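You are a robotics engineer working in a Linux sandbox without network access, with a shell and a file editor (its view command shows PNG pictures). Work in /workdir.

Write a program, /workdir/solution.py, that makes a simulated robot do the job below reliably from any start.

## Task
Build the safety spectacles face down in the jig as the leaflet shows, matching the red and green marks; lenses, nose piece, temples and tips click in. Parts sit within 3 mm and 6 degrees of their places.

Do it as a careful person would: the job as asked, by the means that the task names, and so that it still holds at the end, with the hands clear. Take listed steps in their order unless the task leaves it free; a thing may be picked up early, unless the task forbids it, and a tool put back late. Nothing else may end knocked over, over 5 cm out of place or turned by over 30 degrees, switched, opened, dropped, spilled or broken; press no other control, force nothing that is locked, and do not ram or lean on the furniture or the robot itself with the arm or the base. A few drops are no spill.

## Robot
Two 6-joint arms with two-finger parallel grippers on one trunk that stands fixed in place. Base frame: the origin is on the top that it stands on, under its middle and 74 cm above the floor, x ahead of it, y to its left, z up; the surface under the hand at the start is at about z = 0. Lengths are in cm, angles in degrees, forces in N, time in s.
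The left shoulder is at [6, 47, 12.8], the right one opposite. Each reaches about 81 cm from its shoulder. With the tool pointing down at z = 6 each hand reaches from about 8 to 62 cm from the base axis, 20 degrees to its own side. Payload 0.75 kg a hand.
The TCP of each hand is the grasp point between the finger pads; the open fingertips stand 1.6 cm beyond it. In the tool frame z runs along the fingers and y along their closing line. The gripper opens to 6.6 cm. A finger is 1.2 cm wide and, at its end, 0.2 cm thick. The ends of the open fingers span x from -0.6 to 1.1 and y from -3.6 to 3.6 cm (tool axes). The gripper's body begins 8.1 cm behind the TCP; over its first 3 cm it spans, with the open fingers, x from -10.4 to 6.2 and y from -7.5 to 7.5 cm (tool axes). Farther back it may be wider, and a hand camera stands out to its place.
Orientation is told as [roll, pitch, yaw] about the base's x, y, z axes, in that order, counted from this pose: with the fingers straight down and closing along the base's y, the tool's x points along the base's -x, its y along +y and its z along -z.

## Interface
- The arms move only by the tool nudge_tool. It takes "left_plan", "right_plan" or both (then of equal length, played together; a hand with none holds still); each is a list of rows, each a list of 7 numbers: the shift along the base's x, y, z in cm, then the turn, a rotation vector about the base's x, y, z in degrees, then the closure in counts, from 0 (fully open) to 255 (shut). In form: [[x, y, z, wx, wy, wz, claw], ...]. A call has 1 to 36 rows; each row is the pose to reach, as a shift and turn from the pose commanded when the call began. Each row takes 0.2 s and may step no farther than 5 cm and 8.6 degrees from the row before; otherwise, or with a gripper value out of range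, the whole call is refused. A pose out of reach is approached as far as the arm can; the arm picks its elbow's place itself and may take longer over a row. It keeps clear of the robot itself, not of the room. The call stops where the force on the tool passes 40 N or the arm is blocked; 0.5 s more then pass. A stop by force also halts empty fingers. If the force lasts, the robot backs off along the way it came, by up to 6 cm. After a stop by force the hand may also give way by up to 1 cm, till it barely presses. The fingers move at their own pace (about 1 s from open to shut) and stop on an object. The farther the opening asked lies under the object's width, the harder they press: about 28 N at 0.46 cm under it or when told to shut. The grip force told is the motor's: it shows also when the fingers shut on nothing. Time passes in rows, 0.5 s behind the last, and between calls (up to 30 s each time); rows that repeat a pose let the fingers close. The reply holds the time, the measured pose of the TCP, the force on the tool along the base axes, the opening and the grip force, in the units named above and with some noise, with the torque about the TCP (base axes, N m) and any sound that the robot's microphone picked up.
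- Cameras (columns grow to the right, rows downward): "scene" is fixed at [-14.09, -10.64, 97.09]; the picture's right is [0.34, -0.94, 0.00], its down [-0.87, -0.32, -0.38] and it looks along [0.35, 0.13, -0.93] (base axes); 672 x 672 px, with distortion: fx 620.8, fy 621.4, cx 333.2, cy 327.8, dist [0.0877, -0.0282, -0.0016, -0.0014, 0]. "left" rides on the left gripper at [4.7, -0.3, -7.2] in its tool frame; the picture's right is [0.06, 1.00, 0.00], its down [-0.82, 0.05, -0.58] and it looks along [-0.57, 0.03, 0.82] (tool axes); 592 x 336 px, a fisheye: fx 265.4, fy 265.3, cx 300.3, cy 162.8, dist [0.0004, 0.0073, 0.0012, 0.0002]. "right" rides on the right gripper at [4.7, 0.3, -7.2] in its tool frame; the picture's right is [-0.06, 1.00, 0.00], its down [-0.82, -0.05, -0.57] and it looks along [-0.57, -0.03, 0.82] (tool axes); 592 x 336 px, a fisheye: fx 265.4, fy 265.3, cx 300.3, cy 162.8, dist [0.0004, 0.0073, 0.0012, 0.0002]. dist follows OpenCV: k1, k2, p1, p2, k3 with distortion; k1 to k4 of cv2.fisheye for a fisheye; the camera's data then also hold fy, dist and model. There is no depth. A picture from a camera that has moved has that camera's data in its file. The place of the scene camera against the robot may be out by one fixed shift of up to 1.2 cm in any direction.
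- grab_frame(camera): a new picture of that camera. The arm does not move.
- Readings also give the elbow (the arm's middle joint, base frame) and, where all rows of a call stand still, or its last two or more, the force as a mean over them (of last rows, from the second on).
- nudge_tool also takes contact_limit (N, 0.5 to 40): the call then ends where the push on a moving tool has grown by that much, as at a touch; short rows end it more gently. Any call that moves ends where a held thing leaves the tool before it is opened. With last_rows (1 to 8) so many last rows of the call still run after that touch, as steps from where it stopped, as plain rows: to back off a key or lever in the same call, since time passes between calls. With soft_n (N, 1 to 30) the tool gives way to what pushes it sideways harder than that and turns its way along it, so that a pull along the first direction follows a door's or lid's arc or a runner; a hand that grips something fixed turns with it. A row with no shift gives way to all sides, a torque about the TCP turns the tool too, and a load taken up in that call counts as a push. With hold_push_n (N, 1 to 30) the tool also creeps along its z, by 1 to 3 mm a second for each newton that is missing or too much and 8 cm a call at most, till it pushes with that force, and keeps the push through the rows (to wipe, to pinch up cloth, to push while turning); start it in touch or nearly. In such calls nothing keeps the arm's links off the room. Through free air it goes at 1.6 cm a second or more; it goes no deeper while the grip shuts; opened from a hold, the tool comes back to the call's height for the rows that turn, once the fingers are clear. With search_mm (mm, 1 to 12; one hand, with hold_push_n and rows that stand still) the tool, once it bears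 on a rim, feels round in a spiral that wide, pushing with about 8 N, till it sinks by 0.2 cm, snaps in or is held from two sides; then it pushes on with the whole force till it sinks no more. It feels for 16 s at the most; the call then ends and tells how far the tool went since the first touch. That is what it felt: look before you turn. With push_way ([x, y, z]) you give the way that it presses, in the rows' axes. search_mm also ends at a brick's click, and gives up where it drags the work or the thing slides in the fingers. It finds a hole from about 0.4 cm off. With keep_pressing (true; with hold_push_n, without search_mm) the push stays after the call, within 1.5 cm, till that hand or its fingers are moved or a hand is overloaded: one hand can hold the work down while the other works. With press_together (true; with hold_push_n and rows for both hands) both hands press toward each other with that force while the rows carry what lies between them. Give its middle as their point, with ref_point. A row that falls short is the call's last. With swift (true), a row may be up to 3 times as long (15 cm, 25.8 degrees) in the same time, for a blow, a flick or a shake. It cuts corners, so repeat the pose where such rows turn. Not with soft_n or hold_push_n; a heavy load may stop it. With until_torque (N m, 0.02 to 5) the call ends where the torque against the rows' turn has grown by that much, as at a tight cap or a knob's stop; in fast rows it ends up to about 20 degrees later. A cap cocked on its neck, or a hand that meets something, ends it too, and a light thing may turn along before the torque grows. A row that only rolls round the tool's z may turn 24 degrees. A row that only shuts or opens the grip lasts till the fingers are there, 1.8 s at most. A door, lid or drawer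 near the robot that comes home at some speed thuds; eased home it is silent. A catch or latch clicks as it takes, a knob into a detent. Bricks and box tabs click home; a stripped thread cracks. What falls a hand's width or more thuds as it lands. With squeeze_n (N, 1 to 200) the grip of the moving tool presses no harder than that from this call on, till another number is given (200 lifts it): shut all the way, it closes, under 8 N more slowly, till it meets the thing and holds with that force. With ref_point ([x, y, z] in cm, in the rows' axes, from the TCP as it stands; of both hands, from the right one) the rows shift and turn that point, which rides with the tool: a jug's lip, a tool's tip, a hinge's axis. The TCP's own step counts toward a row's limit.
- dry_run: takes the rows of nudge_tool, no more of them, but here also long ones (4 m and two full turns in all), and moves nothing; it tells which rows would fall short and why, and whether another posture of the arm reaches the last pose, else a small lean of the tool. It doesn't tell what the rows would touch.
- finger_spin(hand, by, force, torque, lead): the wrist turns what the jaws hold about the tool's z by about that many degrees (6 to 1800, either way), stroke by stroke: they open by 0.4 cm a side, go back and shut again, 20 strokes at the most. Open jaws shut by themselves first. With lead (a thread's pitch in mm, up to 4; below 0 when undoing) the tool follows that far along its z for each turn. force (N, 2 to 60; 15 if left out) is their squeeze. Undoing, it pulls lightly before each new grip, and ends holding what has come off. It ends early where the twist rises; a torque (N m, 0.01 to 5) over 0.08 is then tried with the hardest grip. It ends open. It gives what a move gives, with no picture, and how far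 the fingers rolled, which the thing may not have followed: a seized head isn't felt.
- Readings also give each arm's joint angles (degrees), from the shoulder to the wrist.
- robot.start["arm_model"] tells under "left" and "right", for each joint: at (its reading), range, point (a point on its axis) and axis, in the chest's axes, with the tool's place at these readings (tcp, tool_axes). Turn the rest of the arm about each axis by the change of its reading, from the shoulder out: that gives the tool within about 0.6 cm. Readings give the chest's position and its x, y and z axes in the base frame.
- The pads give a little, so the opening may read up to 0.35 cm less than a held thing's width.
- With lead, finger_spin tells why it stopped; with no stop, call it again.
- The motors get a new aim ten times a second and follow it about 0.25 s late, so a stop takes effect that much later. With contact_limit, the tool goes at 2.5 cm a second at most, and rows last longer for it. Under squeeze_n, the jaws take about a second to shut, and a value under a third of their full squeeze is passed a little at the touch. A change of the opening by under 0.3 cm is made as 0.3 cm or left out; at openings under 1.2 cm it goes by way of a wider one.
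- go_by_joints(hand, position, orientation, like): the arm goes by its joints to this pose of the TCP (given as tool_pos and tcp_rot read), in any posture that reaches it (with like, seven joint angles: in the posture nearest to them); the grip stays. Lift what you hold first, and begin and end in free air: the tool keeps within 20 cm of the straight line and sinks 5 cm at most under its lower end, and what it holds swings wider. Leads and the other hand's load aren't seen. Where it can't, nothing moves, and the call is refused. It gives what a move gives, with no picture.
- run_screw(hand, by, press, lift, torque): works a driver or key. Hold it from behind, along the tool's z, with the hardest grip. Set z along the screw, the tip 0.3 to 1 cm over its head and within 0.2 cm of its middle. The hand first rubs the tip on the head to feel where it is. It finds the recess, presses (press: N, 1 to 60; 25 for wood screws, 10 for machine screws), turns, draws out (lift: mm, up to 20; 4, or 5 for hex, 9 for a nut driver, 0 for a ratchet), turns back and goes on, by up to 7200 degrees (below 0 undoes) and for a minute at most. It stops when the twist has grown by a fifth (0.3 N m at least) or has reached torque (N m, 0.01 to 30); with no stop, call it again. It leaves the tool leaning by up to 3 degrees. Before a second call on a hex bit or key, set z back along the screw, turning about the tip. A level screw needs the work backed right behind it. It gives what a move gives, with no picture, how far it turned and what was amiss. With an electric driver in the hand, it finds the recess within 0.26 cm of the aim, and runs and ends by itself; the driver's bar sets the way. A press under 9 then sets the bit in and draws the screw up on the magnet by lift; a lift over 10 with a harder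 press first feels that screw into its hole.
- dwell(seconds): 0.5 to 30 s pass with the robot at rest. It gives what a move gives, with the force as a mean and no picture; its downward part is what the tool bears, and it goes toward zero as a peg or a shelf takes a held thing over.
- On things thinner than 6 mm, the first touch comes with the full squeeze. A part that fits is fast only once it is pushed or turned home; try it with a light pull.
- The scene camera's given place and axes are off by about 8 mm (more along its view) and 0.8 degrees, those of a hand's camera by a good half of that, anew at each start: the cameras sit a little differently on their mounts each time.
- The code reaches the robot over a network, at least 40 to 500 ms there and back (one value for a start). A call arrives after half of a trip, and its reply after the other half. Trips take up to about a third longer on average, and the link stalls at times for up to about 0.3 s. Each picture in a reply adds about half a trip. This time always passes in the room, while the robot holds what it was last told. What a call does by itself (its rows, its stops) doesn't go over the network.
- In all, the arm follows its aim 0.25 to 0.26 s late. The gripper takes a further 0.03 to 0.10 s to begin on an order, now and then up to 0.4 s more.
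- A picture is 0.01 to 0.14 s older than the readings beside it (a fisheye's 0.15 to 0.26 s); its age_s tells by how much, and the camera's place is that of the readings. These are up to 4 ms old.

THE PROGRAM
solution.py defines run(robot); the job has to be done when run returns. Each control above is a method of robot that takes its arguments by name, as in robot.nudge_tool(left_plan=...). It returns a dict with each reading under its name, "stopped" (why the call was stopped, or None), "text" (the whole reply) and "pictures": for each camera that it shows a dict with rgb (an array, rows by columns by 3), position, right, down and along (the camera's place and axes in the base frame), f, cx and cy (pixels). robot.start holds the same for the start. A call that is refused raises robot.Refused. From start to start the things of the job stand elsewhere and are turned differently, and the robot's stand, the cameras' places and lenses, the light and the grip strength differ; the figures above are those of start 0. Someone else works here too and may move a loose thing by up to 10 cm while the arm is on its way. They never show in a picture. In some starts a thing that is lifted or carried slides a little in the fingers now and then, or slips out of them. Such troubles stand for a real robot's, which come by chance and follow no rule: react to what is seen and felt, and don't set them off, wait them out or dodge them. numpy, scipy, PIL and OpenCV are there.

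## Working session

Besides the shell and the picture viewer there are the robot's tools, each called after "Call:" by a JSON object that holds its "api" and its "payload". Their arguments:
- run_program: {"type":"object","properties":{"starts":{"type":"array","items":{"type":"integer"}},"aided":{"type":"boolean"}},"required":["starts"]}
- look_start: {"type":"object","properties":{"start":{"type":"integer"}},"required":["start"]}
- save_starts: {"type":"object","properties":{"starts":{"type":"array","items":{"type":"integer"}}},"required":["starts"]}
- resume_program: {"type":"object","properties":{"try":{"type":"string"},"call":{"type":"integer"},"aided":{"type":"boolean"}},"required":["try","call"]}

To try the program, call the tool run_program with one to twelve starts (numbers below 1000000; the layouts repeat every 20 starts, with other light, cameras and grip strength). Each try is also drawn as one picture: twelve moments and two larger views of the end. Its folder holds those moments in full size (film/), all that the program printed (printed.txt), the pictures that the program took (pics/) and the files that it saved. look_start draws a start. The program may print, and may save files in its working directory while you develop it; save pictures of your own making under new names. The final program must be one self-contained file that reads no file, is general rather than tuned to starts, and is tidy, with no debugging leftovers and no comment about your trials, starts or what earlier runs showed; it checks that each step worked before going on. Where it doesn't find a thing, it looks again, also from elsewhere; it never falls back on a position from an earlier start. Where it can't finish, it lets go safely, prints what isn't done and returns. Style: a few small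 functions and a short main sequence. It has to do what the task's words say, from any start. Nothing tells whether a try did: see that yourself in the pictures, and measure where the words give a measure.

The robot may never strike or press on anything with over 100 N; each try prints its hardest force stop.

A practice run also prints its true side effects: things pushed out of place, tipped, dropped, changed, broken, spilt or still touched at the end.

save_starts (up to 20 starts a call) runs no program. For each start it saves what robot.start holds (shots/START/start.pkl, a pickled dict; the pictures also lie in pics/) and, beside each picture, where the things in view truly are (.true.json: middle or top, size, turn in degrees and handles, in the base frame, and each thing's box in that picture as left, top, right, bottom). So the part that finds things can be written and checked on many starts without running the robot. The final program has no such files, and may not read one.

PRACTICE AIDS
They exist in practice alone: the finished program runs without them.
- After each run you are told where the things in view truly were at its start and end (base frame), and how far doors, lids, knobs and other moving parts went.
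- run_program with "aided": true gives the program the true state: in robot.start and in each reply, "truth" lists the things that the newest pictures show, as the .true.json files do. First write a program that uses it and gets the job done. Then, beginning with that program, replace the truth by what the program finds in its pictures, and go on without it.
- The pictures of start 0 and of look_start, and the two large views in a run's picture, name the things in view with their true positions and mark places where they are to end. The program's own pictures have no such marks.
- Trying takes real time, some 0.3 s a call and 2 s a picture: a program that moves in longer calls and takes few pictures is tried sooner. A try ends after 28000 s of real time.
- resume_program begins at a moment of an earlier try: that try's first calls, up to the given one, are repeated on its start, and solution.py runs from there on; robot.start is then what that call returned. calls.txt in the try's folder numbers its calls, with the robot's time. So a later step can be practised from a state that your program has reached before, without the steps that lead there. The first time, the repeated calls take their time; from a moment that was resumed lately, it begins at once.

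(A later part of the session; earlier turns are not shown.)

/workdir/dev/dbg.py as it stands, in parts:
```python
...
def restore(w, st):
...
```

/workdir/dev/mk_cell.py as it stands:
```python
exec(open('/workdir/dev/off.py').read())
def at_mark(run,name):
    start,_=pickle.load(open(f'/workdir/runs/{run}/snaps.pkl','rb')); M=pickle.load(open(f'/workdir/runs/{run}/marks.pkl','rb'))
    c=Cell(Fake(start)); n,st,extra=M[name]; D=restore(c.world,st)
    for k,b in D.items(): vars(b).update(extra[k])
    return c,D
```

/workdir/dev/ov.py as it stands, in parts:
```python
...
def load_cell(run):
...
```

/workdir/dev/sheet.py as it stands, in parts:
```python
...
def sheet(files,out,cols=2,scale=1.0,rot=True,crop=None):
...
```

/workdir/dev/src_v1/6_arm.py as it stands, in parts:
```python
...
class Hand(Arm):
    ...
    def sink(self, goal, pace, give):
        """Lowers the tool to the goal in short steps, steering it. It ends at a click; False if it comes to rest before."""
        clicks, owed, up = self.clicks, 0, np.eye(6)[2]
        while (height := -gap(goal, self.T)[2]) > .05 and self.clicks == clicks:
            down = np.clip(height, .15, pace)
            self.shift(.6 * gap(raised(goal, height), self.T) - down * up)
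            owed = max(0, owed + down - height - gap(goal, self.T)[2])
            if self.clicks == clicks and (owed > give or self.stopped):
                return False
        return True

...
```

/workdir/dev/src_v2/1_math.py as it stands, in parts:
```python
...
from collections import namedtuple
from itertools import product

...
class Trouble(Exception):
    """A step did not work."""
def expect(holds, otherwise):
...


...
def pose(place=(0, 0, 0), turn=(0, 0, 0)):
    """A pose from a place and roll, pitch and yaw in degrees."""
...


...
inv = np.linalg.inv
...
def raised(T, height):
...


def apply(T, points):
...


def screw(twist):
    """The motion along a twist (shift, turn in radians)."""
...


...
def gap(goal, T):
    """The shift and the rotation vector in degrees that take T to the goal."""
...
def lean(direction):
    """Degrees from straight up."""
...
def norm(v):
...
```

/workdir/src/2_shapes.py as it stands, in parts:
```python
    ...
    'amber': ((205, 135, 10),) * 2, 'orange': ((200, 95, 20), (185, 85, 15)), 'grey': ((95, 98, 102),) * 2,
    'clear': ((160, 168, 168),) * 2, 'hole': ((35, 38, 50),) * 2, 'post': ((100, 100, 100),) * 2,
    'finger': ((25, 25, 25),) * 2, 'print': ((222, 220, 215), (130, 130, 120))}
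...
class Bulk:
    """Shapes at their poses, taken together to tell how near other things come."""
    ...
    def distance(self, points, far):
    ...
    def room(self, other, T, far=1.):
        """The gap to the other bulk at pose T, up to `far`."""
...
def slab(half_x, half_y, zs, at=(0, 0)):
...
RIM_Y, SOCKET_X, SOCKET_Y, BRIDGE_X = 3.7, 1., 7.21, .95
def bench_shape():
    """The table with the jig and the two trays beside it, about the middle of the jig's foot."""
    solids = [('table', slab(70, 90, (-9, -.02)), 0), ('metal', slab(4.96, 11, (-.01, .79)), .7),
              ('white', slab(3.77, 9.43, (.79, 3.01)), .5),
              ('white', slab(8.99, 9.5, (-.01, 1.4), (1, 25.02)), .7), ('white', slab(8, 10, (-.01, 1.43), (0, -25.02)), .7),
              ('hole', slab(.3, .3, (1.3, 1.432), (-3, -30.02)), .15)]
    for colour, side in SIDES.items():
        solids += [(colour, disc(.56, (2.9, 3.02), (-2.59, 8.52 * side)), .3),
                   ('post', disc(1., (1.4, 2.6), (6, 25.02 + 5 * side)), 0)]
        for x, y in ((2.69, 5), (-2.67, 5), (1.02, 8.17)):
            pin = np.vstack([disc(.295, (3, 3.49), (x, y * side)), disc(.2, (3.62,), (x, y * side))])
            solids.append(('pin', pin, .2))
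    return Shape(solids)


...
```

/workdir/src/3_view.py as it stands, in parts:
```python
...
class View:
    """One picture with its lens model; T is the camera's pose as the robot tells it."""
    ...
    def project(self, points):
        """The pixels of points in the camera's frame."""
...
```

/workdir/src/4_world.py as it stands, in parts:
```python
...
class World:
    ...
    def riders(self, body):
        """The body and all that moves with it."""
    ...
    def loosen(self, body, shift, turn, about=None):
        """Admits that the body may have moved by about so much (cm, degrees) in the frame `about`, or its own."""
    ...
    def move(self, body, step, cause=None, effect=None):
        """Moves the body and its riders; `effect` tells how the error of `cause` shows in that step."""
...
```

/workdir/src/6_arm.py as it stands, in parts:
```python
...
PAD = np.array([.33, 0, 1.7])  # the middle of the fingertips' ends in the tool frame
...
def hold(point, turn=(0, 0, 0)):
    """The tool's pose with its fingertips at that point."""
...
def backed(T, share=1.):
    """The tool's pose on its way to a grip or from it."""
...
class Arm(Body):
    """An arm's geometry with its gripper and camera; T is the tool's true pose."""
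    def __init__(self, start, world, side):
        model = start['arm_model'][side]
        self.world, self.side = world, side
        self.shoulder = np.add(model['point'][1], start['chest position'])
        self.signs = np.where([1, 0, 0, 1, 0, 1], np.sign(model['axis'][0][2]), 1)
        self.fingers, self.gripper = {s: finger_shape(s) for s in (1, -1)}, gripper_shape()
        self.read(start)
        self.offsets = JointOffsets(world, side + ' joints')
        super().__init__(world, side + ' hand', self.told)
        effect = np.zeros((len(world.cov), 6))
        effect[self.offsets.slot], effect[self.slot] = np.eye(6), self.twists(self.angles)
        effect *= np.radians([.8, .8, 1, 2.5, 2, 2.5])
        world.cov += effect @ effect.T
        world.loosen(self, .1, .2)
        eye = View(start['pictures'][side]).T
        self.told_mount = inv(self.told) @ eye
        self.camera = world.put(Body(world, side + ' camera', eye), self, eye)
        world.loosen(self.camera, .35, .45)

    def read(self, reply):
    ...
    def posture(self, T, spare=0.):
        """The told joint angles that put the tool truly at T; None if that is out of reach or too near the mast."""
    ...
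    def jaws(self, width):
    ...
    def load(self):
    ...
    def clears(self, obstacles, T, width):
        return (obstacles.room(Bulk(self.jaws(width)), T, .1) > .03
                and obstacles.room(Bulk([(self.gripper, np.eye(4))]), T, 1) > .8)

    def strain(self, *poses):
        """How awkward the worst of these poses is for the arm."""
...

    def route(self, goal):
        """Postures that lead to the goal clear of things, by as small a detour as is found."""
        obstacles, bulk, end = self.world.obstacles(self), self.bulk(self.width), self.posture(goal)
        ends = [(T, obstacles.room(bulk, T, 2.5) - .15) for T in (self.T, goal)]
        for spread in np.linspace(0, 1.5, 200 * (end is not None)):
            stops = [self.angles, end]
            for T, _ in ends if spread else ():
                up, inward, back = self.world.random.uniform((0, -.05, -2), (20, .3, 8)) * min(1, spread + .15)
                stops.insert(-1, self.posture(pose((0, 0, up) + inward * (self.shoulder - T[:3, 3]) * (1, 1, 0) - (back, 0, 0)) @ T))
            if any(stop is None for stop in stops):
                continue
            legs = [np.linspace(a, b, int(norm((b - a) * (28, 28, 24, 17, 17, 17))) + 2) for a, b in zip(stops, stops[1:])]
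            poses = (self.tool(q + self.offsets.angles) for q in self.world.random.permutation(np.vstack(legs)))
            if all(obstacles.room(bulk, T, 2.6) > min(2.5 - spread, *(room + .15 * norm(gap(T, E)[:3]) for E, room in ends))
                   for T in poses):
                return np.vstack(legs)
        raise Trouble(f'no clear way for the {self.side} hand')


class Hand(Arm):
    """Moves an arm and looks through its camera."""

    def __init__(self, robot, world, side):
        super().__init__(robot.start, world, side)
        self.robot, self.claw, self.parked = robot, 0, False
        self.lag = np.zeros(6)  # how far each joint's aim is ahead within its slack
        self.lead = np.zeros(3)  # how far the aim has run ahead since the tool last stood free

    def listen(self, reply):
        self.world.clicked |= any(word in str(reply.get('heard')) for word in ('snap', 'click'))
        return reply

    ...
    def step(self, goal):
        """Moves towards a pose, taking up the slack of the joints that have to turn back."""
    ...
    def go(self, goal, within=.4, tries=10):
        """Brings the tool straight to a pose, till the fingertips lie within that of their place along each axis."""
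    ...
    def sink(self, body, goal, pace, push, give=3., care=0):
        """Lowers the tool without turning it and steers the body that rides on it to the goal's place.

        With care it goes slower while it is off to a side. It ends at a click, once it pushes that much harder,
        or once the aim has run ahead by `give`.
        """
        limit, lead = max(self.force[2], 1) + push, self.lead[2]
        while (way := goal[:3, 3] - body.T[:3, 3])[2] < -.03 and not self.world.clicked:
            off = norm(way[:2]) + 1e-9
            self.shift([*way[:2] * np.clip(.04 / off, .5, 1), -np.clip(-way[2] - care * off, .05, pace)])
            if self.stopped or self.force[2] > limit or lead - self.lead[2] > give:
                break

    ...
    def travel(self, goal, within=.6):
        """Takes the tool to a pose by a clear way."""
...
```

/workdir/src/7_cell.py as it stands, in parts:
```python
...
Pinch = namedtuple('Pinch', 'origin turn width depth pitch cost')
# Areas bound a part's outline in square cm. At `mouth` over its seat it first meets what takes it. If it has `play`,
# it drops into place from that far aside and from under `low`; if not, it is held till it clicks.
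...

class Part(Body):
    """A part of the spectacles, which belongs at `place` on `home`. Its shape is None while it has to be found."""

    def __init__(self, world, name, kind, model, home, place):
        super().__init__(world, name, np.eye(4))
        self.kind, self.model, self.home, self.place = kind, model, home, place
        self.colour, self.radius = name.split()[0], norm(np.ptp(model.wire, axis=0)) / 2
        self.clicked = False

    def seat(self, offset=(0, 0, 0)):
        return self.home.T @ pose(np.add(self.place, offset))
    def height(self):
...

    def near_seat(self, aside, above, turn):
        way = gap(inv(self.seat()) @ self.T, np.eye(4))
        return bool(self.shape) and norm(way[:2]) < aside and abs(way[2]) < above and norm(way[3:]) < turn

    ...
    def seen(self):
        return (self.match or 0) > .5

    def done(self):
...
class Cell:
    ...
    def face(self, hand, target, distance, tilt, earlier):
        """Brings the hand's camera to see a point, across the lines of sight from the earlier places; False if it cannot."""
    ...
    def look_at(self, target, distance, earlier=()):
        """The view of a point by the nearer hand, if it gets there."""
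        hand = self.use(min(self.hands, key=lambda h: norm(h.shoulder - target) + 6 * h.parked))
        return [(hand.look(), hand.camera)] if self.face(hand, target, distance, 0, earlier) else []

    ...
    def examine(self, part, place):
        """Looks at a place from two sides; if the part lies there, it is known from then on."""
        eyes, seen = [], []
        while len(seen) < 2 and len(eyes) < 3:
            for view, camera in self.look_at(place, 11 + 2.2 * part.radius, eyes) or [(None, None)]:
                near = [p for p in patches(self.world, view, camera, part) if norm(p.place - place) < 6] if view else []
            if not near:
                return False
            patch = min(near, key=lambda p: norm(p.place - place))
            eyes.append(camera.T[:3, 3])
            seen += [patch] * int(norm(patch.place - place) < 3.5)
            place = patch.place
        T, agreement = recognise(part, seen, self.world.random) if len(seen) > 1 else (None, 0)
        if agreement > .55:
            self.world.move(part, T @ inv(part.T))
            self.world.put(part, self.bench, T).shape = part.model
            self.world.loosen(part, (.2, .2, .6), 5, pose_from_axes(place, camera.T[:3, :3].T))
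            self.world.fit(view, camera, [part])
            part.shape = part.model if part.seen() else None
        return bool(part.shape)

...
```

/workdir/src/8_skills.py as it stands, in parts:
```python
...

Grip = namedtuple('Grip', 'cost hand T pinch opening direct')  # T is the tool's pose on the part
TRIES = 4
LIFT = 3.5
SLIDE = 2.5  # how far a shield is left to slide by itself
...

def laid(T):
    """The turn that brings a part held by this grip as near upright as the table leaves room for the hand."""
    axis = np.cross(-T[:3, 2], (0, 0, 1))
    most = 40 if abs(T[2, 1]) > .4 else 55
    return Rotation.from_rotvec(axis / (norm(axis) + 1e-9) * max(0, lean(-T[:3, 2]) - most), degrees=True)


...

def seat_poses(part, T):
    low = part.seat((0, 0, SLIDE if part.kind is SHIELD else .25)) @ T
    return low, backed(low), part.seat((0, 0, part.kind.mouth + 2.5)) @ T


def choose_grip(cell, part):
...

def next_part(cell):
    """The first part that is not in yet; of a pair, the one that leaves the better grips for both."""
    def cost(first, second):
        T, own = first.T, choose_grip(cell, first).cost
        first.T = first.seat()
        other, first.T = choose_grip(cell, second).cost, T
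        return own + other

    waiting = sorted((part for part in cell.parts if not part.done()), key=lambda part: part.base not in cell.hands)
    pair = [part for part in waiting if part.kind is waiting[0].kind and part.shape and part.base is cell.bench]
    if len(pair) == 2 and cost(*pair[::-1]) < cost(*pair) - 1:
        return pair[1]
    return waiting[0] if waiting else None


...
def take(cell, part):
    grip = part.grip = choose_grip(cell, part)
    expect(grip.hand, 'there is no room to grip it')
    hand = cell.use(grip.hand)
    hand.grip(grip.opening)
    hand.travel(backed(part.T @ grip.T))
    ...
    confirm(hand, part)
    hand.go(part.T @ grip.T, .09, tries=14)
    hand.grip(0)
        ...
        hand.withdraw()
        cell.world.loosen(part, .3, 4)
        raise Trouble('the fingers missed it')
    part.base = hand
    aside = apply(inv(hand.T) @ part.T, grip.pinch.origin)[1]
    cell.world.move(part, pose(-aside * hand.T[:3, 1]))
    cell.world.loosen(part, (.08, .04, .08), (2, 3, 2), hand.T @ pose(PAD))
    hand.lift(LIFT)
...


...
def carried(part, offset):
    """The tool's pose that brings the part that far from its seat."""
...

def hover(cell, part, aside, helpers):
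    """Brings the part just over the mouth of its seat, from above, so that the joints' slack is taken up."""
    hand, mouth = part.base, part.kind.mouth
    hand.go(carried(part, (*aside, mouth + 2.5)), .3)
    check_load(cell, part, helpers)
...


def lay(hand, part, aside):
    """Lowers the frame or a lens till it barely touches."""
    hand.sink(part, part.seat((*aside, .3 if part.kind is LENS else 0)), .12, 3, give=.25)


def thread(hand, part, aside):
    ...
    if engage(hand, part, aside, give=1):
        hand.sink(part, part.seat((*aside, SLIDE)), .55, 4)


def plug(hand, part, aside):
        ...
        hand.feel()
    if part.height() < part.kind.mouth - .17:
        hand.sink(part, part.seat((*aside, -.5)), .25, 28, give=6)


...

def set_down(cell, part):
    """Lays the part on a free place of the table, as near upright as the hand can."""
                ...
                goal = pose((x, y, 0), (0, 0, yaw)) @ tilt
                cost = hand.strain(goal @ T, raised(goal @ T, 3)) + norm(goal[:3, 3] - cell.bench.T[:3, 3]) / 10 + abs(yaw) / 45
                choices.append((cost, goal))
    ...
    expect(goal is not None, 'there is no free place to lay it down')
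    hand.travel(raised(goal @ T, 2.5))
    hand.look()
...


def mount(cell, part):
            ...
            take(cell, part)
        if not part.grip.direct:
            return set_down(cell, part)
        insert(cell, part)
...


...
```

```bash
cd /workdir; mkdir -p dev/src_v3; cp src/*.py dev/src_v3/; python - <<'E'
import re
def sub(f,a,b):
    s=open(f).read(); assert s.count(a)==1,(f,a,s.count(a)); open(f,'w').write(s.replace(a,b))
def between(f,a,b,new):
    s=open(f).read(); i=s.index(a); j=s.index(b,i); open(f,'w').write(s[:i]+new+s[j:])
S,A,C,K='src/2_shapes.py','src/6_arm.py','src/7_cell.py','src/8_skills.py'
sub(S,"'clear': ((160, 168, 168),) * 2","'clear': ((140, 152, 152),) * 2")
sub(S,'''"""The table with the jig and the two trays beside it, about the middle of the jig's foot."""''','''"""The table with the jig, the two trays and the test ball's block, about the middle of the jig's foot."""''')
sub(S,"('hole', slab(.3, .3, (1.3, 1.432), (-3, -30.02)), .15)]","('hole', slab(.3, .3, (1.3, 1.432), (-3, -30.02)), .15), ('print', slab(2.3, 2.3, (0, 2.2), (18, 27)), 0)]")
between(A,"    def route(self, goal):","\n\nclass Hand(Arm)",'''    def route(self, goal):
        """Postures that lead to the goal clear of things: ways grow from both ends, mostly upward, till two of them join."""
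        obstacles, bulk, random = self.world.obstacles(self), self.bulk(self.width), self.world.random
        ends = [(T, obstacles.room(bulk, T, 2.5) - .15) for T in (self.T, goal)]

        def leg(a, b):
            return np.linspace(a, b, int(norm((b - a) * (28, 28, 24, 17, 17, 17))) + 2)

        def clear(a, b):
            return all(obstacles.room(bulk, T, 2.6) > min(margin, *(room + margin * norm(gap(T, E)[:3]) / 16 for E, room in ends))
                       for T in (self.tool(q + self.offsets.angles) for q in random.permutation(leg(a, b))))

        def straightened(stops):
            k = next((k for k in range(len(stops) - 1, 1, -1) if clear(stops[0], stops[k])), 1)
            return [leg(stops[0], stops[k])] + (straightened(stops[k:]) if k < len(stops) - 1 else [])

        ways = [[self.angles]], [[self.posture(goal)]]
        expect(ways[1][0][0] is not None, f'the {self.side} hand does not reach there')
        for k, margin in enumerate(2.5 * .998 ** np.arange(1000)):
            way, other = (side[random.integers(len(side))] for side in (ways[k % 2], ways[1 - k % 2]))
            if k:
                T, size = self.tool(way[-1] + self.offsets.angles), random.uniform(.2, min(2, .8 + k / 60))
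                shift, turn = random.normal((0, 0, 5), 2) * size, random.normal(0, 4, 3) * size
                way = way + [self.posture(pose(shift) @ T @ pose((0, 0, -2 * size), turn))]
                if way[-1] is None or not clear(*way[-2:]):
                    continue
                ways[k % 2].append(way)
            if clear(way[-1], other[-1]):
                return np.vstack(straightened((way + other[::-1])[::(1, -1)[k % 2]]))
        raise Trouble(f'no clear way for the {self.side} hand')
''')
sub(A,"if self.stopped or self.force[2] > limit or lead - self.lead[2] > give:","if self.stopped or self.force[2] > limit or norm(self.force[:2]) > 22 or lead - self.lead[2] > give:")
sub(A,"or once the aim has run ahead by `give`.","is pushed aside hard, or once the aim has run ahead by `give`.")

between(C,"# Areas bound a part's","\n\nclass Part(Body)",'''# Areas bound a part's outline in square cm; on a table it rests at one of its `rolls`. At `mouth` over its seat it first
# meets what takes it. If it has `play`, it drops into place from that far aside and from under `low`; if not, it is held
# till it clicks.
Kind = namedtuple('Kind', 'material areas rolls mouth play low pinches')
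ALONG_X, ALONG_Y = (0, 0, 90), (0, 0, 0)
FRAME = Kind('blue', (6, 45), (0,), .6, .25, .85, (
    Pinch((BRIDGE_X, 0, .3), ALONG_X, 1.26, .1, -12, 0), *(Pinch((0, 3.3 * s, .3), ALONG_X, 4.8, .1, -12, 4) for s in (1, -1))))
LENS = Kind('amber', (5, 26), (0,), .25, .2, 1.1, (Pinch((0, 0, .3), ALONG_X, 3.89, .05, -15, 0),))
NOSE = Kind('grey', (1.5, 9), (0,), .52, 0, 0, (
    Pinch((.15, 0, .5), ALONG_Y, 1.52, .2, -10, 0), Pinch((.1, 0, .19), (90, 0, 0), 1.42, .35, 0, 2),
    *(Pinch((.2, .22 * s, .22), (45 * s, 0, 0), 1.72, .3, 0, 2) for s in (1, -1))))
TEMPLE = Kind('blue', (1, 11), (90, -90), .82, 0, 0, (
    Pinch((0, 0, 3.6), ALONG_Y, .39, .6, -35, 0), Pinch((0, 0, 3.4), ALONG_X, .88, .35, -40, 1),
    Pinch((0, 0, 4.8), ALONG_X, .88, .35, -40, 3)))
SHIELD = Kind('clear', (1.5, 14), (0, 90, -90), 10.45, .4, 4.5, (
    Pinch((-1.38, 0, .85), ALONG_X, 4.02, .35, -40, 0), Pinch((0, 0, 1.2), ALONG_Y, .78, .4, -35, 4)))
TIP = Kind('orange', (1, 8), (90, -90), 1.66, 0, 0, (
    Pinch((0, 0, 1.2), ALONG_X, 1.01, .35, -50, 0), Pinch((0, 0, 1.2), ALONG_Y, .61, .5, -50, 4)))
''')
sub(C,"        self.clicked = False\n","        self.clicked, self.misses = False, 0\n")
sub(C,'''    def near_seat(self''','''    def mouth(self):
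        """How high over its seat the held part first meets what takes it; with a lens, the fingers may do so before."""
        if self.kind is not LENS:
            return self.kind.mouth
        return max(self.kind.mouth, .4 - apply(inv(self.T) @ self.base.T, Bulk(self.base.jaws(0)).wire)[:, 2].min())

    def near_seat(self''')
sub(C,"return (self.match or 0) > .5","return (self.match or 0) > (.35 if self.kind is SHIELD else .5)")
sub(C,"if self.face(hand, target, distance, 0, earlier) else []","if self.face(hand, target, distance, -30 * len(earlier), earlier) else []")
sub(C,'''"""The view of a point by the nearer hand, if it gets there."""''','''"""The view of a point by the nearer hand, if it gets there: first from above, then from the side."""''')
sub(C,'''            part.shape = part.model if part.seen() else None
''','''            sunk = -self.world.obstacles(part).distance(apply(part.T, part.model.wire), 0)
            self.world.move(part, pose((0, 0, min(sunk, .5))))
            part.shape = part.model if part.seen() else None
''')

between(K,"def laid(T):","def seat_poses",'''def laid(T, roll):
    """The tilt from that roll at which a part, held by this grip, has to be laid down to leave room for the hand."""
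    _, across, along = (pose(turn=(roll, 0, 0)) @ T)[:3, :3].T
    axis, most = np.cross(-along, (0, 0, 1)), 40 if abs(across[2]) > .4 else 55
    return Rotation.from_rotvec(axis / (norm(axis) + 1e-9) * max(0, lean(-along) - most), degrees=True)


def pinches(cell, part):
    """The pinches on a part and on what has clicked into it, each with its frame on the part."""
    for rider in cell.world.riders(part):
        if rider is part or rider.clicked:
            yield from ((pinch, inv(part.T) @ rider.T @ pose(pinch.origin, pinch.turn)) for pinch in rider.kind.pinches)


def grips(cell, part):
    """All the grips that a hand reaches, each with its cost; those that reach the seat too are also given as direct."""
    for (pinch, origin), flip, pitch in product(pinches(cell, part), (0, 180), range(-180, 180, 5)):
        T = origin @ hold((0, 0, 0), (0, pitch, flip)) @ pose((0, 0, pinch.depth))
        pick, slant = part.T @ T, lean(-(part.T @ T)[:3, 2])
        for hand in cell.hands if slant < 62 else ():
            cost = pinch.cost + max(0, slant - 45) / 5 + hand.strain(pick, backed(pick), raised(pick, LIFT))
            if cost == np.inf:
                continue
            costs = {True: abs(pitch - pinch.pitch) / 8 + hand.strain(*seat_poses(part, T)) if abs(pitch) < 66 else np.inf,
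                     False: 20 + 14 * min(laid(T, roll).magnitude() for roll in part.kind.rolls) + slant / 20}
            for direct, (shallow, margin) in product(costs, ((0, 1.4), (0, .7), (.15, .7), (.3, .7), (.45, .7), (.6, .7))):
                if costs[direct] < np.inf and shallow < pinch.depth + .3:
                    yield Grip(cost + costs[direct] + 6 * shallow - margin, hand, T @ pose((0, 0, -shallow)), pinch,
                               pinch.width + margin, direct)


''')
sub(K,"TRIES = 4","TRIES = 7")
sub(K,'''    expect(grip.hand, 'there is no room to grip it')
''','''    if not grip.hand:
        part.shape = None
        raise Trouble('there is no room to grip it')
''')
sub(K,"hand.go(part.T @ grip.T, .09, tries=14)","hand.go(part.T @ grip.T @ pose((0, 0, .12 * part.misses)), .09, tries=14)")
sub(K,'''        cell.world.loosen(part, .3, 4)
''','''        cell.world.loosen(part, .3, 4)
        part.misses += 1
''')
sub(K,'''    part.base = hand
    aside = apply(inv(hand.T) @ part.T, grip.pinch.origin)[1]
    cell.world.move(part, pose(-aside * hand.T[:3, 1]))
''','''    part.base, part.misses = hand, 0
    aside = apply(inv(hand.T) @ part.T @ grip.T, PAD)[1]
    cell.world.move(part, pose(-aside * hand.T[:3, 1]))
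''')
sub(K,"hand, mouth = part.base, part.kind.mouth\n    hand.go(","hand, mouth = part.base, part.mouth()\n    hand.go(")
sub(K,'''    """Lowers the frame or a lens till it barely touches."""
    hand.sink(part, part.seat((*aside, .3 if part.kind is LENS else 0)), .12, 3, give=.25)''','''    """Lowers the frame till it touches, and a lens till it nearly does."""
    hand.sink(part, part.seat((*aside, part.mouth() + .15 if part.kind is LENS else 0)), .12, 3, give=.25)''')
sub(K,"    if part.height() < part.kind.mouth - .17:\n        hand.sink(part, part.seat((*aside, -.5))","    if part.near_seat(.35, part.kind.mouth - .17, 10):\n        hand.sink(part, part.seat((*aside, -.5))")
between(K,"def set_down(cell, part):","    hand.travel(raised(goal @ T, 2.5))",'''def resting_places(cell, part):
    """Free places on the table where the hand can lay its part, in random order: cost, the tool's pose, the part's at rest."""
    hand, grip = part.base, inv(part.T) @ part.base.T
    obstacles, bulk = cell.world.obstacles(hand), hand.bulk(part.grip.opening)
    for x, y, yaw, k in cell.world.random.uniform((9, -48, 0, 0), (48, 48, 360, len(part.kind.rolls)), (3000, 4)):
        rest, tilt = pose((x, y, 0), (part.kind.rolls[int(k)], 0, yaw)), laid(grip, part.kind.rolls[int(k)])
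        tilted = pose((x, y, 0), (0, 0, yaw)) @ pose(turn=tilt.as_euler('xyz', True)) @ pose(turn=(part.kind.rolls[int(k)], 0, 0))
        rest, tilted = (raised(T, -apply(T, part.model.wire)[:, 2].min()) for T in (rest, tilted))
        tool = tilted @ grip
        cost = hand.strain(tool, raised(tool, 3)) + 14 * tilt.magnitude() + norm(rest[:3, 3] - cell.bench.T[:3, 3]) / 15
        around = apply(rest, part.model.wire) * (1, 1, 0) + (0, 0, 4)
        if cost < np.inf and obstacles.distance(around, 4) > 3.9 and obstacles.room(bulk, raised(tool, 2.5), 3) > 2.2:
            yield cost, tool, rest


def set_down(cell, part):
    """Lays the part on the table where it can best be taken up again."""
    hand = part.base
    places = list(islice(resting_places(cell, part), 30))
    expect(places, 'there is no free place to lay it down')
    _, goal, _ = min(places, key=lambda place: place[0] + grip_cost(cell, part, part, place[2]))
''')
s=open(K).read().replace("raised(goal @ T,","raised(goal,"); open(K,'w').write(s)
between(K,"def next_part(cell):","    waiting = sorted",'''def grip_cost(cell, part, moved, T):
    """The cost of the best grip on a part, were that other part, or itself, at pose T."""
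    moved.T, T = T, moved.T
    cost, moved.T = choose_grip(cell, part).cost, T
    return cost


def next_part(cell):
    """The first part that is not in yet; of a pair, the one that leaves the better grips for both."""
    def cost(first, second):
        return choose_grip(cell, first).cost + grip_cost(cell, second, first, first.seat())

''')
sub(K,"        if not part.grip.direct:\n","        if not reaches_seat(part):\n")
sub(K,'''def hover(cell''','''def reaches_seat(part):
    """Whether the hand can bring the part to its seat as it has come to lie in the fingers."""
    return part.grip.direct and all(part.base.posture(T) is not None for T in seat_poses(part, inv(part.T) @ part.base.T))


def hover(cell''')
sub('src/1_math.py',"from itertools import product","from itertools import islice, product")
E
cat > dev/rt.py <<'E'
exec(open('/workdir/dev/mk_cell.py').read())
import time
def tele(h,T):
    q=h.posture(T); step=T@inv(h.T)
    for r in h.world.riders(h): r.T=step@r.T
    h.angles=q
def tryr(h,goal,tag):
    t=time.time()
    try:
        q=Arm.route(h,goal); P=np.array([h.tool(x)[:3,3] for x in q]); ob,b=h.world.obstacles(h),h.bulk(h.width)
        R.append((time.time()-t,norm(np.diff(P,axis=0)).sum()/max(1,norm(P[0]-P[-1])),len(q),min(ob.room(b,h.tool(x+h.offsets.angles),2.5) for x in q[3:-3]) if len(q)>7 else 2.5))
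        if R[-1][0]>8: print('slow',tag,np.array(R[-1]))
    except Trouble as e: print(tag,e,time.time()-t)
R=[]
for s in (1,3,12,19,9):
    run=f'030_start{s}'
    for m in pickle.load(open(f'runs/{run}/marks.pkl','rb')):
        if m[-1] not in '01' or m[:3]=='gre' and m[3]=='l': continue
        c,D=at_mark(run,m)
        for h in c.hands:
            sd=np.sign(h.shoulder[1]); P=hold((27, 44 * sd, 24), (0, 0, -20 * sd)); tryr(h,P,(s,m,h.side,'park')); 
            if not h.load(): tele(h,P)
        p=next_part(c)
        if p.shape and p.base is c.bench:
            g=choose_grip(c,p); h=g.hand
            if not h: continue
            h.width=g.opening; tryr(h,backed(p.T@g.T),(s,m,'pick')); tele(h,p.T@g.T); p.base=h; h.width=g.pinch.width; tele(h,raised(h.T,3.5))
            if g.direct: tryr(h,carried(p,(0,0,p.kind.mouth+2.7)),(s,m,'seat'))
R=np.array(R); print(len(R)); print(np.percentile(R,[0,10,50,90,100],axis=0))
E
time python dev/rt.py
```

```text
slow (12, 'nospie1', 'right', 'park') [ 9.1  1.1 58.   2.5]
120
[[ 0.01  0.08  2.    0.96]
 [ 0.06  1.02 28.9   1.67]
 [ 0.11  1.09 45.    2.5 ]
 [ 0.55  1.38 59.    2.5 ]
 [ 9.1   2.21 79.    2.5 ]]
real	1m23.619s
user	1m23.330s
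sys	0m0.391s
```

```bash
cd /workdir; cat > dev/ds.py <<'E'
exec(open('/workdir/dev/mk_cell.py').read())
import time,collections
def tele(h,T):
    q=h.posture(T); step=T@inv(h.T)
    for r in h.world.riders(h): r.T=step@r.T
    h.angles=q
rng=np.random.default_rng(1)
names={'fra':'frame','redlen':'red lens','grelen':'green lens','nospie':'nose piece','redtem':'red temple','gretem':'green temple','redshi':'red side shield','greshi':'green side shield','redtip':'red side ear tip','gretip':'green side ear tip'}
for m in sys.argv[1:]:
    out=[]
    for s in (9,10,13):
        for n in range(6):
            c,D=at_mark(f'030_start{s}',m+'0'); p=D[names[m]]; p.shape=p.model; a=p.T[:3,3]; b=p.seat()[:3,3]
            for h in c.hands:
                sd=np.sign(h.shoulder[1]); tele(h,hold((27, 44 * sd, 24), (0, 0, -20 * sd)))
            ob=c.world.obstacles(p,*c.hands); B=Bulk([(p.model,np.eye(4))])
            while True:
                xy=(a+(b-a)*rng.uniform())[:2]+rng.normal(0,4,2); roll=rng.choice([r for r in p.kind.rolls if r or len(p.kind.rolls)==1])+(180*(rng.uniform()<.3) if p.kind in (LENS,NOSE) else 0)
                T=pose((*xy,0),(roll,-14*(p.kind is NOSE),rng.uniform(0,360))); T=raised(T,-apply(T,p.model.wire)[:,2].min()+.03); ok=False
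                for z in (0,1.44):
                    com=apply(raised(T,z),p.model.centres.mean(0))
                    if ob.room(B,raised(T,z+.02),.2)>0 and ob.distance(np.array([[*com[:2],z-.1]]),1)<-.05: ok=True; break
                if ok: break
            p.T=raised(T,z); res=''; t=time.time()
            for k in range(4):
                g=p.grip=choose_grip(c,p)
                if not g.hand: res+='X'; break
                if g.direct: res+='D'; break
                h=g.hand; tele(h,p.T@g.T); p.base=h; h.width=g.pinch.width; tele(h,raised(h.T,3.5))
                places=list(islice(resting_places(c,p),12))
                if not places: res+='N'; break
                _,goal,rest=min(places,key=lambda q:q[0]+grip_cost(c,p,p,q[2])); tele(h,goal); tl=lean((p.T@inv(rest))[:3,2]); res+='s%d'%tl
                p.base=c.bench; p.T=rest; sd=np.sign(h.shoulder[1]); tele(h,hold((27, 44 * sd, 24), (0, 0, -20 * sd)))
            out.append(res+(str((xy-c.bench.T[:2,3]).round().astype(int).tolist()) if 'X' in res else ''))
    print(m,' '.join(out),flush=True)
E
(timeout 560 python dev/ds.py redtem greshi redtip redlen > /tmp/a.txt &  timeout 560 python dev/ds.py gretem redshi gretip nospie > /tmp/b.txt; wait); cat /tmp/a.txt /tmp/b.txt
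```

```text
(no output)
```

```bash
cd /workdir; pgrep -af "dev/ds.py"; cat /tmp/a.txt /tmp/b.txt; cat > /tmp/r.py <<'E'
exec(open('/workdir/dev/mk_cell.py').read())
import time,cProfile,pstats
c,D=at_mark('030_start9','redtem0'); p=D['red temple']
for h in c.hands: print(h.side,h.T[:3,3])
p.T=pose((18,-14,.2),(90,0,40))
t=time.time(); G=list(grips(c,p)); print(len(G),time.time()-t)
pr=cProfile.Profile(); pr.enable(); g=choose_grip(c,p); pr.disable(); print(g.cost,g.direct)
pstats.Stats(pr).sort_stats('cumtime').print_stats(12)
E
timeout 200 python /tmp/r.py | cut -c1-150
```

```text
left [34.86  1.2  10.71]
right [ 30.99 -10.14  11.49]
702 0.11867928504943848
21.631672951772654 False
         185433 function calls (184729 primitive calls) in 0.233 seconds

   Ordered by: cumulative time
   List reduced from 159 to 12 due to restriction <12>

   ncalls  tottime  percall  cumtime  percall filename:lineno(function)
        1    0.001    0.001    0.233    0.233 /workdir/src/8_skills.py:48(choose_grip)
    703/1    0.001    0.000    0.169    0.169 {built-in method builtins.sorted}
      703    0.007    0.000    0.169    0.000 /workdir/src/8_skills.py:26(grips)
      232    0.001    0.000    0.084    0.000 /workdir/src/6_arm.py:127(strain)
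      696    0.028    0.000    0.082    0.000 /workdir/src/6_arm.py:83(posture)
       63    0.000    0.000    0.059    0.001 /workdir/src/6_arm.py:123(clears)
     3151    0.039    0.000    0.055    0.000 /workdir/src/1_math.py:30(pose)
       96    0.000    0.000    0.041    0.000 /workdir/src/2_shapes.py:97(room)
       63    0.000    0.000    0.037    0.001 /workdir/src/8_skills.py:52(<genexpr>)
       31    0.000    0.000    0.037    0.001 {built-in method builtins.all}
      192    0.005    0.000    0.036    0.000 /workdir/src/2_shapes.py:93(distance)
      213    0.000    0.000    0.024    0.000 {built-in method builtins.min}
```

```bash
cd /workdir; sed -i 's/for z in (0,1.44):/for z in (c.bench.T[2,3]+.05,c.bench.T[2,3]+1.5):/; s/\[\*com\[:2\],z-.1\]\]),1)<-.05/[*com[:2],z-.4]]),1)<-.05/; s/            while True:/            for _ in range(300):/' dev/ds.py; (timeout 280 python dev/ds.py redtem greshi redtip redlen > /tmp/a.txt 2>&1 &  timeout 280 python dev/ds.py gretem redshi gretip nospie > /tmp/b.txt 2>&1; wait); cat /tmp/a.txt /tmp/b.txt
```

```text
redtem D s0s0s0s0 s0s0s0s0 X[9, -6] s0D X[8, -13] s0s0s0D D D s0s0s0D s0s0s0D D s0D s0D s0s0s0s0 s0s0s0s0 D s0s0s0s0
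greshi s0D s0D X[7, -11] D s0D s0s0s0s0 D s0D s14D D s0s0s0s0 s34D D s0D D s34D s0s0s34D s0D
redtip s0D s0D s0D s0D s0D s0D s0D D s0D s0D s0D s0D s0D s0s0D s0D s0D X[9, -31] D
redlen D D D D D D D D D D D N D D N N D D
gretem s0D D s0D s0D s0D s0D s0s0s0s0 s0s0s0s0 X[9, -15] D D s0D s0s0s0s0 X[2, -16] s0s0s0s0 s0s0D s0s0D s0D
redshi s0s0s0s0 s0D s0D s0s0s0s0 s34D D D s44D s0D s0s0s0s0 s0D s0s0s0s0 s29D s0s34D s0D D s0s34D s44D
```

```bash
cd /workdir; cat > /tmp/r.py <<'E'
exec(open('/workdir/dev/mk_cell.py').read())
import collections
c,D=at_mark('030_start9','redtem0'); p=D['red temple']; print(c.bench.T[:3,3],[ (q.name,q.done()) for q in c.parts if 'temple' in q.name])
others=c.world.obstacles(p,*c.hands); own=Bulk([(p.shape,np.eye(4))])
for xy in ((9,-6),(8,-13),(-9,-6),(-12,-20),(-9,10),(0,-18)):
  row=[]
  for yaw in range(0,360,30):
    r=''
    for roll in (90,-90):
        T=c.bench.T@pose((*xy,.22+1.43*(xy[0]==0)),(roll,0,yaw+(roll<0)*180))@pose((0,0,-5)); p.T=T
        if others.room(own,raised(T,.05),.1)<0: r+='-'; continue
        g=choose_grip(c,p); r+='X' if not g.hand else (g.hand.side[0].upper() if g.direct else 's')
        if r[-1]=='X' and roll==90 and yaw%60==0:
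            C=collections.Counter()
            for g in grips(c,p):
                T=p.T@g.T; h=g.hand
                C[(h.side[0],g.pinch.width,int(h.clears(own,g.T,g.pinch.width+.3)),int(others.room(Bulk(h.jaws(g.opening)),T,.1)>.03),int(others.room(Bulk([(h.gripper,np.eye(4))]),T,1)>.8))]+=1
            print('    ',yaw,dict(C))
    row.append(r)
  print(xy,' '.join(row))
E
timeout 300 python /tmp/r.py | cut -c1-250
```

```text
[32.01 -3.22 -0.04] [('green temple', True), ('red temple', False)]
     0 {('r', 0.88, 0, 0, 0): 8, ('r', 0.88, 1, 0, 0): 275, ('r', 0.88, 1, 1, 0): 89, ('l', 0.88, 1, 0, 0): 162}
     180 {('l', 0.88, 0, 0, 0): 16, ('l', 0.88, 1, 0, 0): 260, ('r', 0.88, 1, 0, 0): 301, ('r', 0.88, 1, 1, 0): 95}
(9, -6) XX -- -- -- -- -- XX -- -- -- -- --
(8, -13) -- -- -- -- -- -- -- -- -- -- -- --
(-9, -6) ss ss -- -- -- Ls Ls Ls -- -- -- ss
(-12, -20) ss ss -- -- -- ss Ls ss -- -- -- ss
(-9, 10) Ls ss -- -- Ls -- Ls Ls -- -- Ls Ls
(0, -18) ss ss -- -- ss -- ss ss -- -- ss --
```

```bash
cd /workdir; python - <<'E'
exec(open('/workdir/dev/ov.py').read().split("if __name__")[0])
ims=[]
for run,ks in (('030_start15',(73,)),('030_start9',(92,104)),('030_start13',(111,))):
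    c,S=load_cell(run)
    for k in ks:
        pic,cam,names,before,after=S[k]; D=restore(c.world,after); v=View(pic); s=1.6
        im=cv2.resize(np.ascontiguousarray(pic['rgb'][...,::-1]),None,fx=s,fy=s,interpolation=cv2.INTER_CUBIC); im=np.uint8(255*(im/255)**.6)
        h=[h for h in c.hands if h.side!=cam.split()[0]][0]
        P=v.project(apply(inv(D[cam].T)@h.T,h.gripper.wire))
        for p in P: cv2.circle(im,tuple(int(x) for x in p*s),1,(0,255,255),-1)
        ims.append(im[::-1,::-1].copy())
sheet(ims,'/tmp/a.png',2,1.,rot=False)
E
```

```text
(no output)
```

View /tmp/a.png

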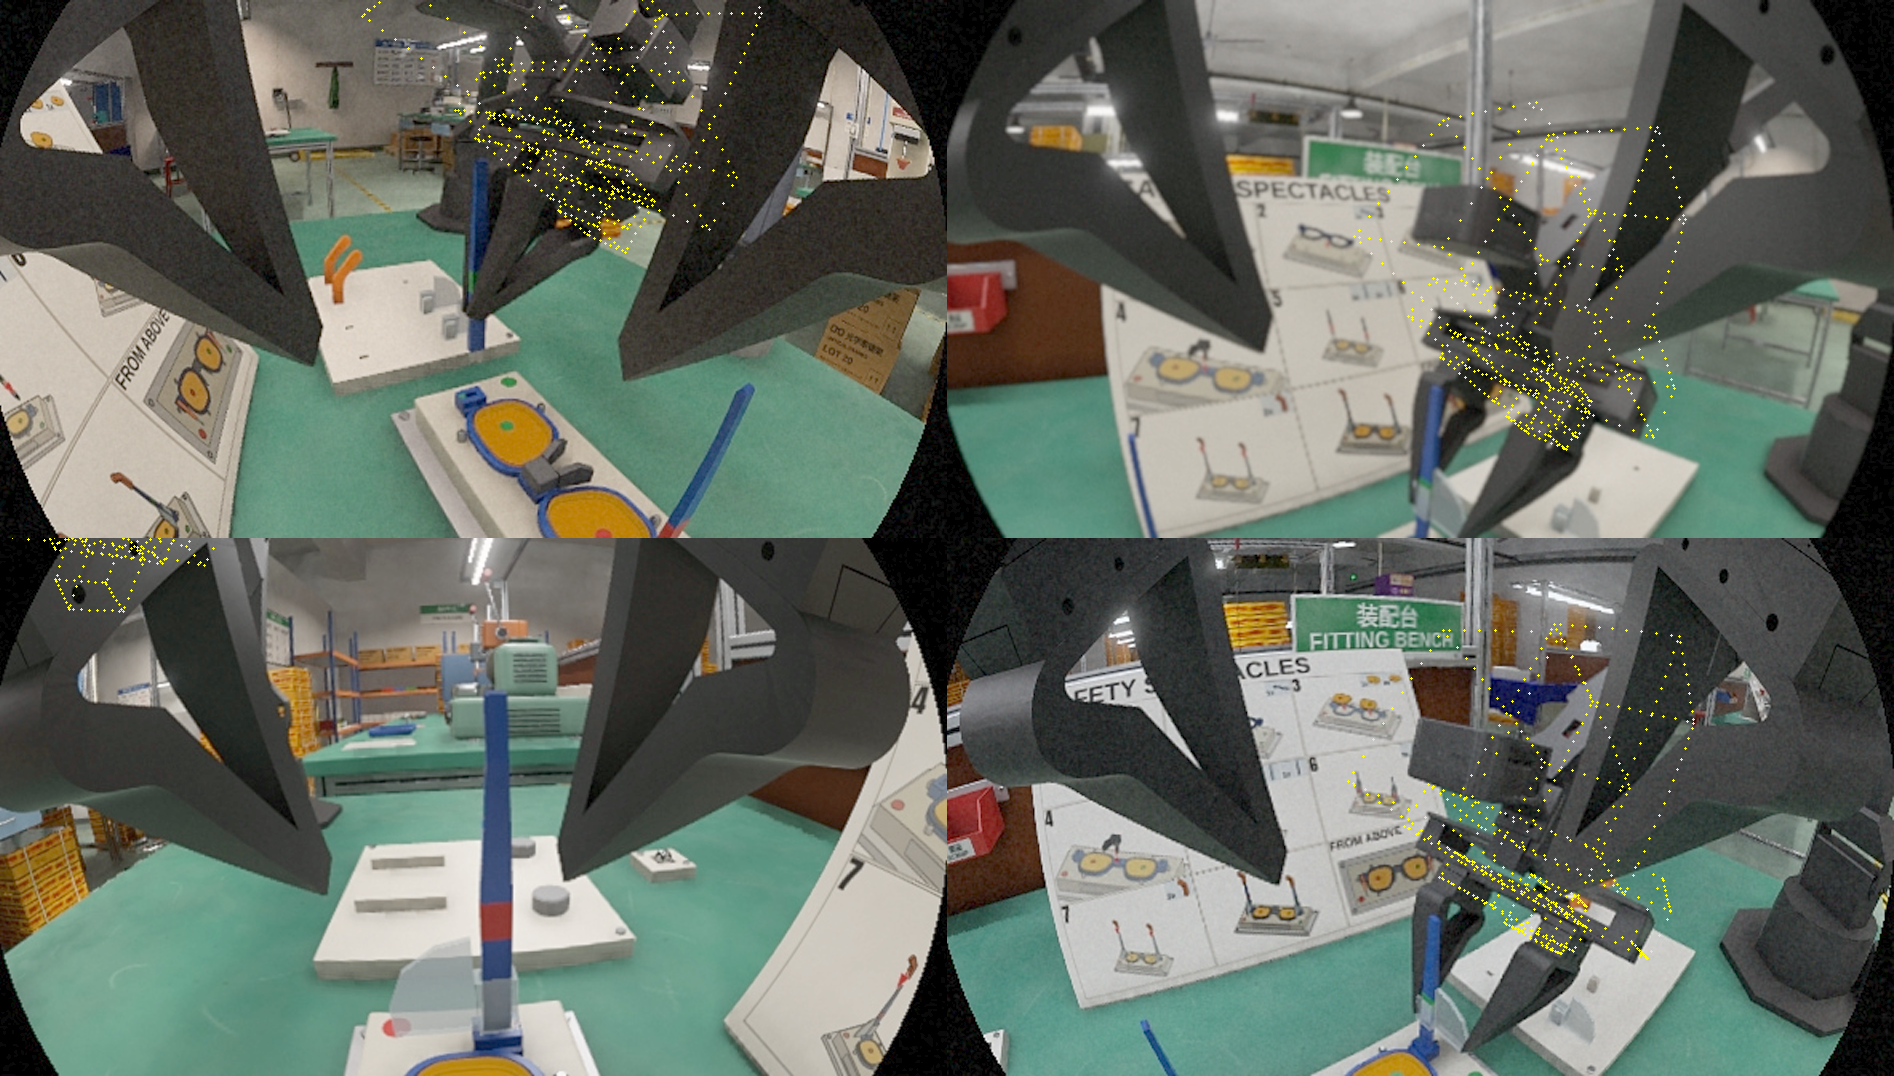

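```bash
cd /workdir; cat > dev/ed.py <<'E'
S,V,W,F,A,C,K=('/workdir/src/'+n for n in ('2_shapes.py','3_view.py','4_world.py','5_find.py','6_arm.py','7_cell.py','8_skills.py'))
def sub(f,a,b):
    s=open(f).read(); assert s.count(a)==1,(f,a,s.count(a)); open(f,'w').write(s.replace(a,b))
def between(f,a,b,new):
    s=open(f).read(); i=s.index(a); j=s.index(b,i); open(f,'w').write(s[:i]+new+s[j:])
E
python - <<'E'
exec(open('/workdir/dev/ed.py').read())
sub(C,"SHIELD = Kind('clear', (1.5, 14), (0, 90, -90), 10.45, .4, 4.5, (","SHIELD = Kind('clear', (1.5, 14), (90, -90), 10.45, .4, 7.5, (")
sub(C,"    Pinch((0, 0, 4.8), ALONG_X, .88, .35, -40, 3)))","    Pinch((0, 0, 4.8), ALONG_X, .88, .35, -40, 3), Pinch((0, 0, 7.5), ALONG_X, .72, .35, -40, 9)))")
between(K,"Grip = namedtuple","ASIDE =",'''# T is the tool's pose on the part. The grip lasts down to `slide` over the seat; if that is None, it does not get there.
Grip = namedtuple('Grip', 'cost hand T pinch opening slide')
TRIES = 8
LIFT = 3.5
''')
between(K,"def laid(T, roll):","def pinches(",'''def laid(T, roll, slant):
    """The turn nearest to that roll in which a part, held by this grip, leaves the hand no more slanted than that."""
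    along = (pose(turn=(roll, 0, 0)) @ T)[:3, 2]
    axis, tilt = np.cross(-along, (0, 0, 1)), np.radians(max(0, lean(-along) - slant))
    return screw((0, 0, 0, *axis / (norm(axis) + 1e-9) * tilt)) @ pose(turn=(roll, 0, 0)), tilt


''')
between(K,"def grips(cell, part):","def grip_cost(",'''def grips(cell, part):
    """All the grips that a hand reaches, each with its cost."""
    for (pinch, origin), flip, pitch in product(pinches(cell, part), (0, 180), range(-180, 180, 5)):
        T = origin @ hold((0, 0, 0), (0, pitch, flip)) @ pose((0, 0, pinch.depth))
        pick, slant = part.T @ T, lean(-(part.T @ T)[:3, 2])
        for hand in cell.hands if slant < 62 else ():
            cost = pinch.cost + max(0, slant - 45) / 5 + hand.strain(pick, backed(pick), raised(pick, LIFT))
            if cost == np.inf:
                continue
            costs = {slide: 1.5 * slide + abs(pitch - pinch.pitch) / 8 + hand.strain(*seat_poses(part, T, slide))
                     for slide in ((2.5, 6.5) if part.kind is SHIELD else (.25,)) if abs(pitch) < 66}
            costs[None] = 25 + 14 * min(laid(T, roll, 45)[1] for roll in part.kind.rolls) + slant / 20
            for slide, (shallow, margin) in product(costs, ((0, 1.4), (0, .7), (.15, .7), (.3, .7), (.45, .7), (.6, .7))):
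                if costs[slide] < np.inf and shallow < pinch.depth + .3:
                    yield Grip(cost + costs[slide] + 6 * shallow - margin, hand, T @ pose((0, 0, -shallow)), pinch,
                               pinch.width + margin, slide)


def seat_poses(part, T, slide):
    low = part.seat((0, 0, slide)) @ T
    return low, backed(low), part.seat((0, 0, part.kind.mouth + 2.5)) @ T


def cheapest_grip(cell, part):
    others = cell.world.obstacles(part, *cell.hands)
    own = Bulk([(rider.shape, inv(part.T) @ rider.T) for rider in cell.world.riders(part) if rider.shape])
    for grip in sorted(grips(cell, part), key=lambda grip: grip.cost):
        poses = [part.T @ grip.T, backed(part.T @ grip.T), *(seat_poses(part, grip.T, grip.slide) if grip.slide else ())]
        if all(grip.hand.clears(others, T, grip.opening) for T in poses) and grip.hand.clears(own, grip.T, grip.pinch.width + .3):
            return grip
    return Grip(np.inf, *[None] * 5)


def choose_grip(cell, part):
    grip = cheapest_grip(cell, part)
    if grip.slide or part.kind is not TEMPLE:
        return grip
    part.T = part.T @ pose(turn=(0, 0, 180))  # a temple is the same either way round
    return cheapest_grip(cell, part)


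''')
between(K,"def reaches_seat","def hover(",'''def reaches_seat(part):
    """Whether the hand can bring the part to its seat as it has come to lie in the fingers."""
    hand, slide = part.base, part.grip.slide
    return slide and all(hand.posture(T) is not None for T in seat_poses(part, inv(part.T) @ hand.T, slide))


''')
sub(K,"part.seat((*aside, SLIDE))","part.seat((*aside, part.grip.slide))")
between(K,"def resting_places","def set_down",'''def resting_places(cell, part):
    """Free places on the table where the hand can lay its part, in random order: cost, the tool's pose, the part's at rest."""
    hand, grip, random = part.base, inv(part.T) @ part.base.T, cell.world.random
    obstacles, bulk = cell.world.obstacles(hand), hand.bulk(part.grip.opening)
    for x, y, yaw, slant in random.uniform((9, -48, 0, 25), (48, 48, 360, 70), (20000, 4)):
        spot, roll = pose((x, y, 0), (0, 0, yaw)), random.choice(part.kind.rolls)
        turn, tilt = laid(grip, roll, slant)
        rest, tilted = (raised(spot @ T, -apply(T, part.model.wire)[:, 2].min()) for T in (pose(turn=(roll, 0, 0)), turn))
        tool, around = tilted @ grip, apply(rest, part.model.wire) * (1, 1, 0) + (0, 0, 3)
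        cost = hand.strain(tool, raised(tool, 3)) + 25 * tilt + norm(rest[:3, 3] - cell.bench.T[:3, 3]) / 15
        if (cost < np.inf and obstacles.distance(around, 3) > 2.8 and hand.clears(obstacles, raised(tool, .4), part.grip.opening)
                and obstacles.room(bulk, raised(tool, 2.5), 3) > 2):
            yield cost, tool, rest


''')
sub(K,'''    places = list(islice(resting_places(cell, part), 30))
''','''    places = sorted(islice(resting_places(cell, part), 200), key=lambda place: place[0])[:70]
''')
E
sed -i 's/\.direct/.slide/g' dev/dbg.py dev/ds.py dev/rt.py; sed -i 's/places=list(islice(resting_places(c,p),12))/places=sorted(islice(resting_places(c,p),200),key=lambda q:q[0])[:70]/; s/for n in range(6)/for n in range(4)/; s/out.append(res+/out.append(res+("(%.0fs)"%(time.time()-t) if len(res)>1 else "")+/' dev/ds.py
(timeout 570 python dev/ds.py redtem greshi redlen > /tmp/a.txt 2>&1 &  timeout 570 python dev/ds.py redshi gretip nospie > /tmp/b.txt 2>&1; wait); cat /tmp/a.txt /tmp/b.txt
```

```text
redshi D X[8, 4] s0D(27s) s0D(29s) s0D(61s) s0D(57s) D X[6, -12] s0D(72s) s0D(63s) s0D(54s) D
```

```bash
cd /workdir; pkill -f dev/ds.py; python - <<'E'
exec(open('/workdir/dev/ed.py').read())
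between(K,"    places = sorted(islice","    hand.travel(raised(goal, 2.5))",'''    _, goal = best_place(cell, part)
''')
sub(K,'''def set_down(cell, part):
    """Lays the part on the table where it can best be taken up again."""
''','''def best_place(cell, part):
    """The part's pose at rest from which it is best taken up again, and the tool's pose that lays it there."""
    choices = []
    for cost, tool, rest in sorted(islice(resting_places(cell, part), 200), key=lambda place: place[0])[:100]:
        if sum(again < DETOUR for _, again, _, _ in choices) < 5:
            again = grip_cost(cell, part, part, rest)
            choices.append((cost + again, again, rest, tool))
    expect(choices, 'there is no free place to lay it down')
    return min(choices, key=lambda choice: choice[0])[2:]


def set_down(cell, part):
''')
sub(K,"costs[None] = 25 + 14","costs[None] = DETOUR + 14")
sub(K,"LIFT = 3.5\n","LIFT = 3.5\nDETOUR = 28  # what it costs to lay a part down and take it anew\n")
sub(A,'''        return (obstacles.room(Bulk(self.jaws(width)), T, .1) > .03
                and obstacles.room(Bulk([(self.gripper, np.eye(4))]), T, 1) > .8)''','''        return obstacles.room(self.housing, T, 1) > .8 and obstacles.room(Bulk(self.jaws(width)), T, .1) > .03''')
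sub(A,"        self.read(start)\n","        self.housing = Bulk([(self.gripper, np.eye(4))])\n        self.read(start)\n")
s=open('/workdir/dev/ds.py').read()
i=s.index("                places=sorted"); j=s.index("; tele(h,goal)")
s=s[:i]+"                try: rest,goal=best_place(c,p)\n                except Trouble: res+='N'; break\n                pass"+s[j:]
s=s.replace("    print(m,' '.join(out),flush=True)","            print(m,s,out[-1],flush=True)")
open('/workdir/dev/ds.py','w').write(s)
E
nohup python dev/ds.py redtem greshi redlen > /tmp/a.txt 2>&1 &
cd /workdir; nohup python dev/ds.py gretip nospie gretem > /tmp/b.txt 2>&1 &
sleep 200; cat /tmp/a.txt /tmp/b.txt | awk '{if($1!=p)printf "\n%s: ",$1; p=$1; $1="";$2=""; printf "%s",$0}'
```

```text
redtem:   D  D  s0D(144s)  X[9, -6]  D  D  s0D(29s)
gretip:   D  D  s0D(14s)  s0s0s0s0(55s)  s0s0s0s0(50s)  s0s0s0s0(47s)
```

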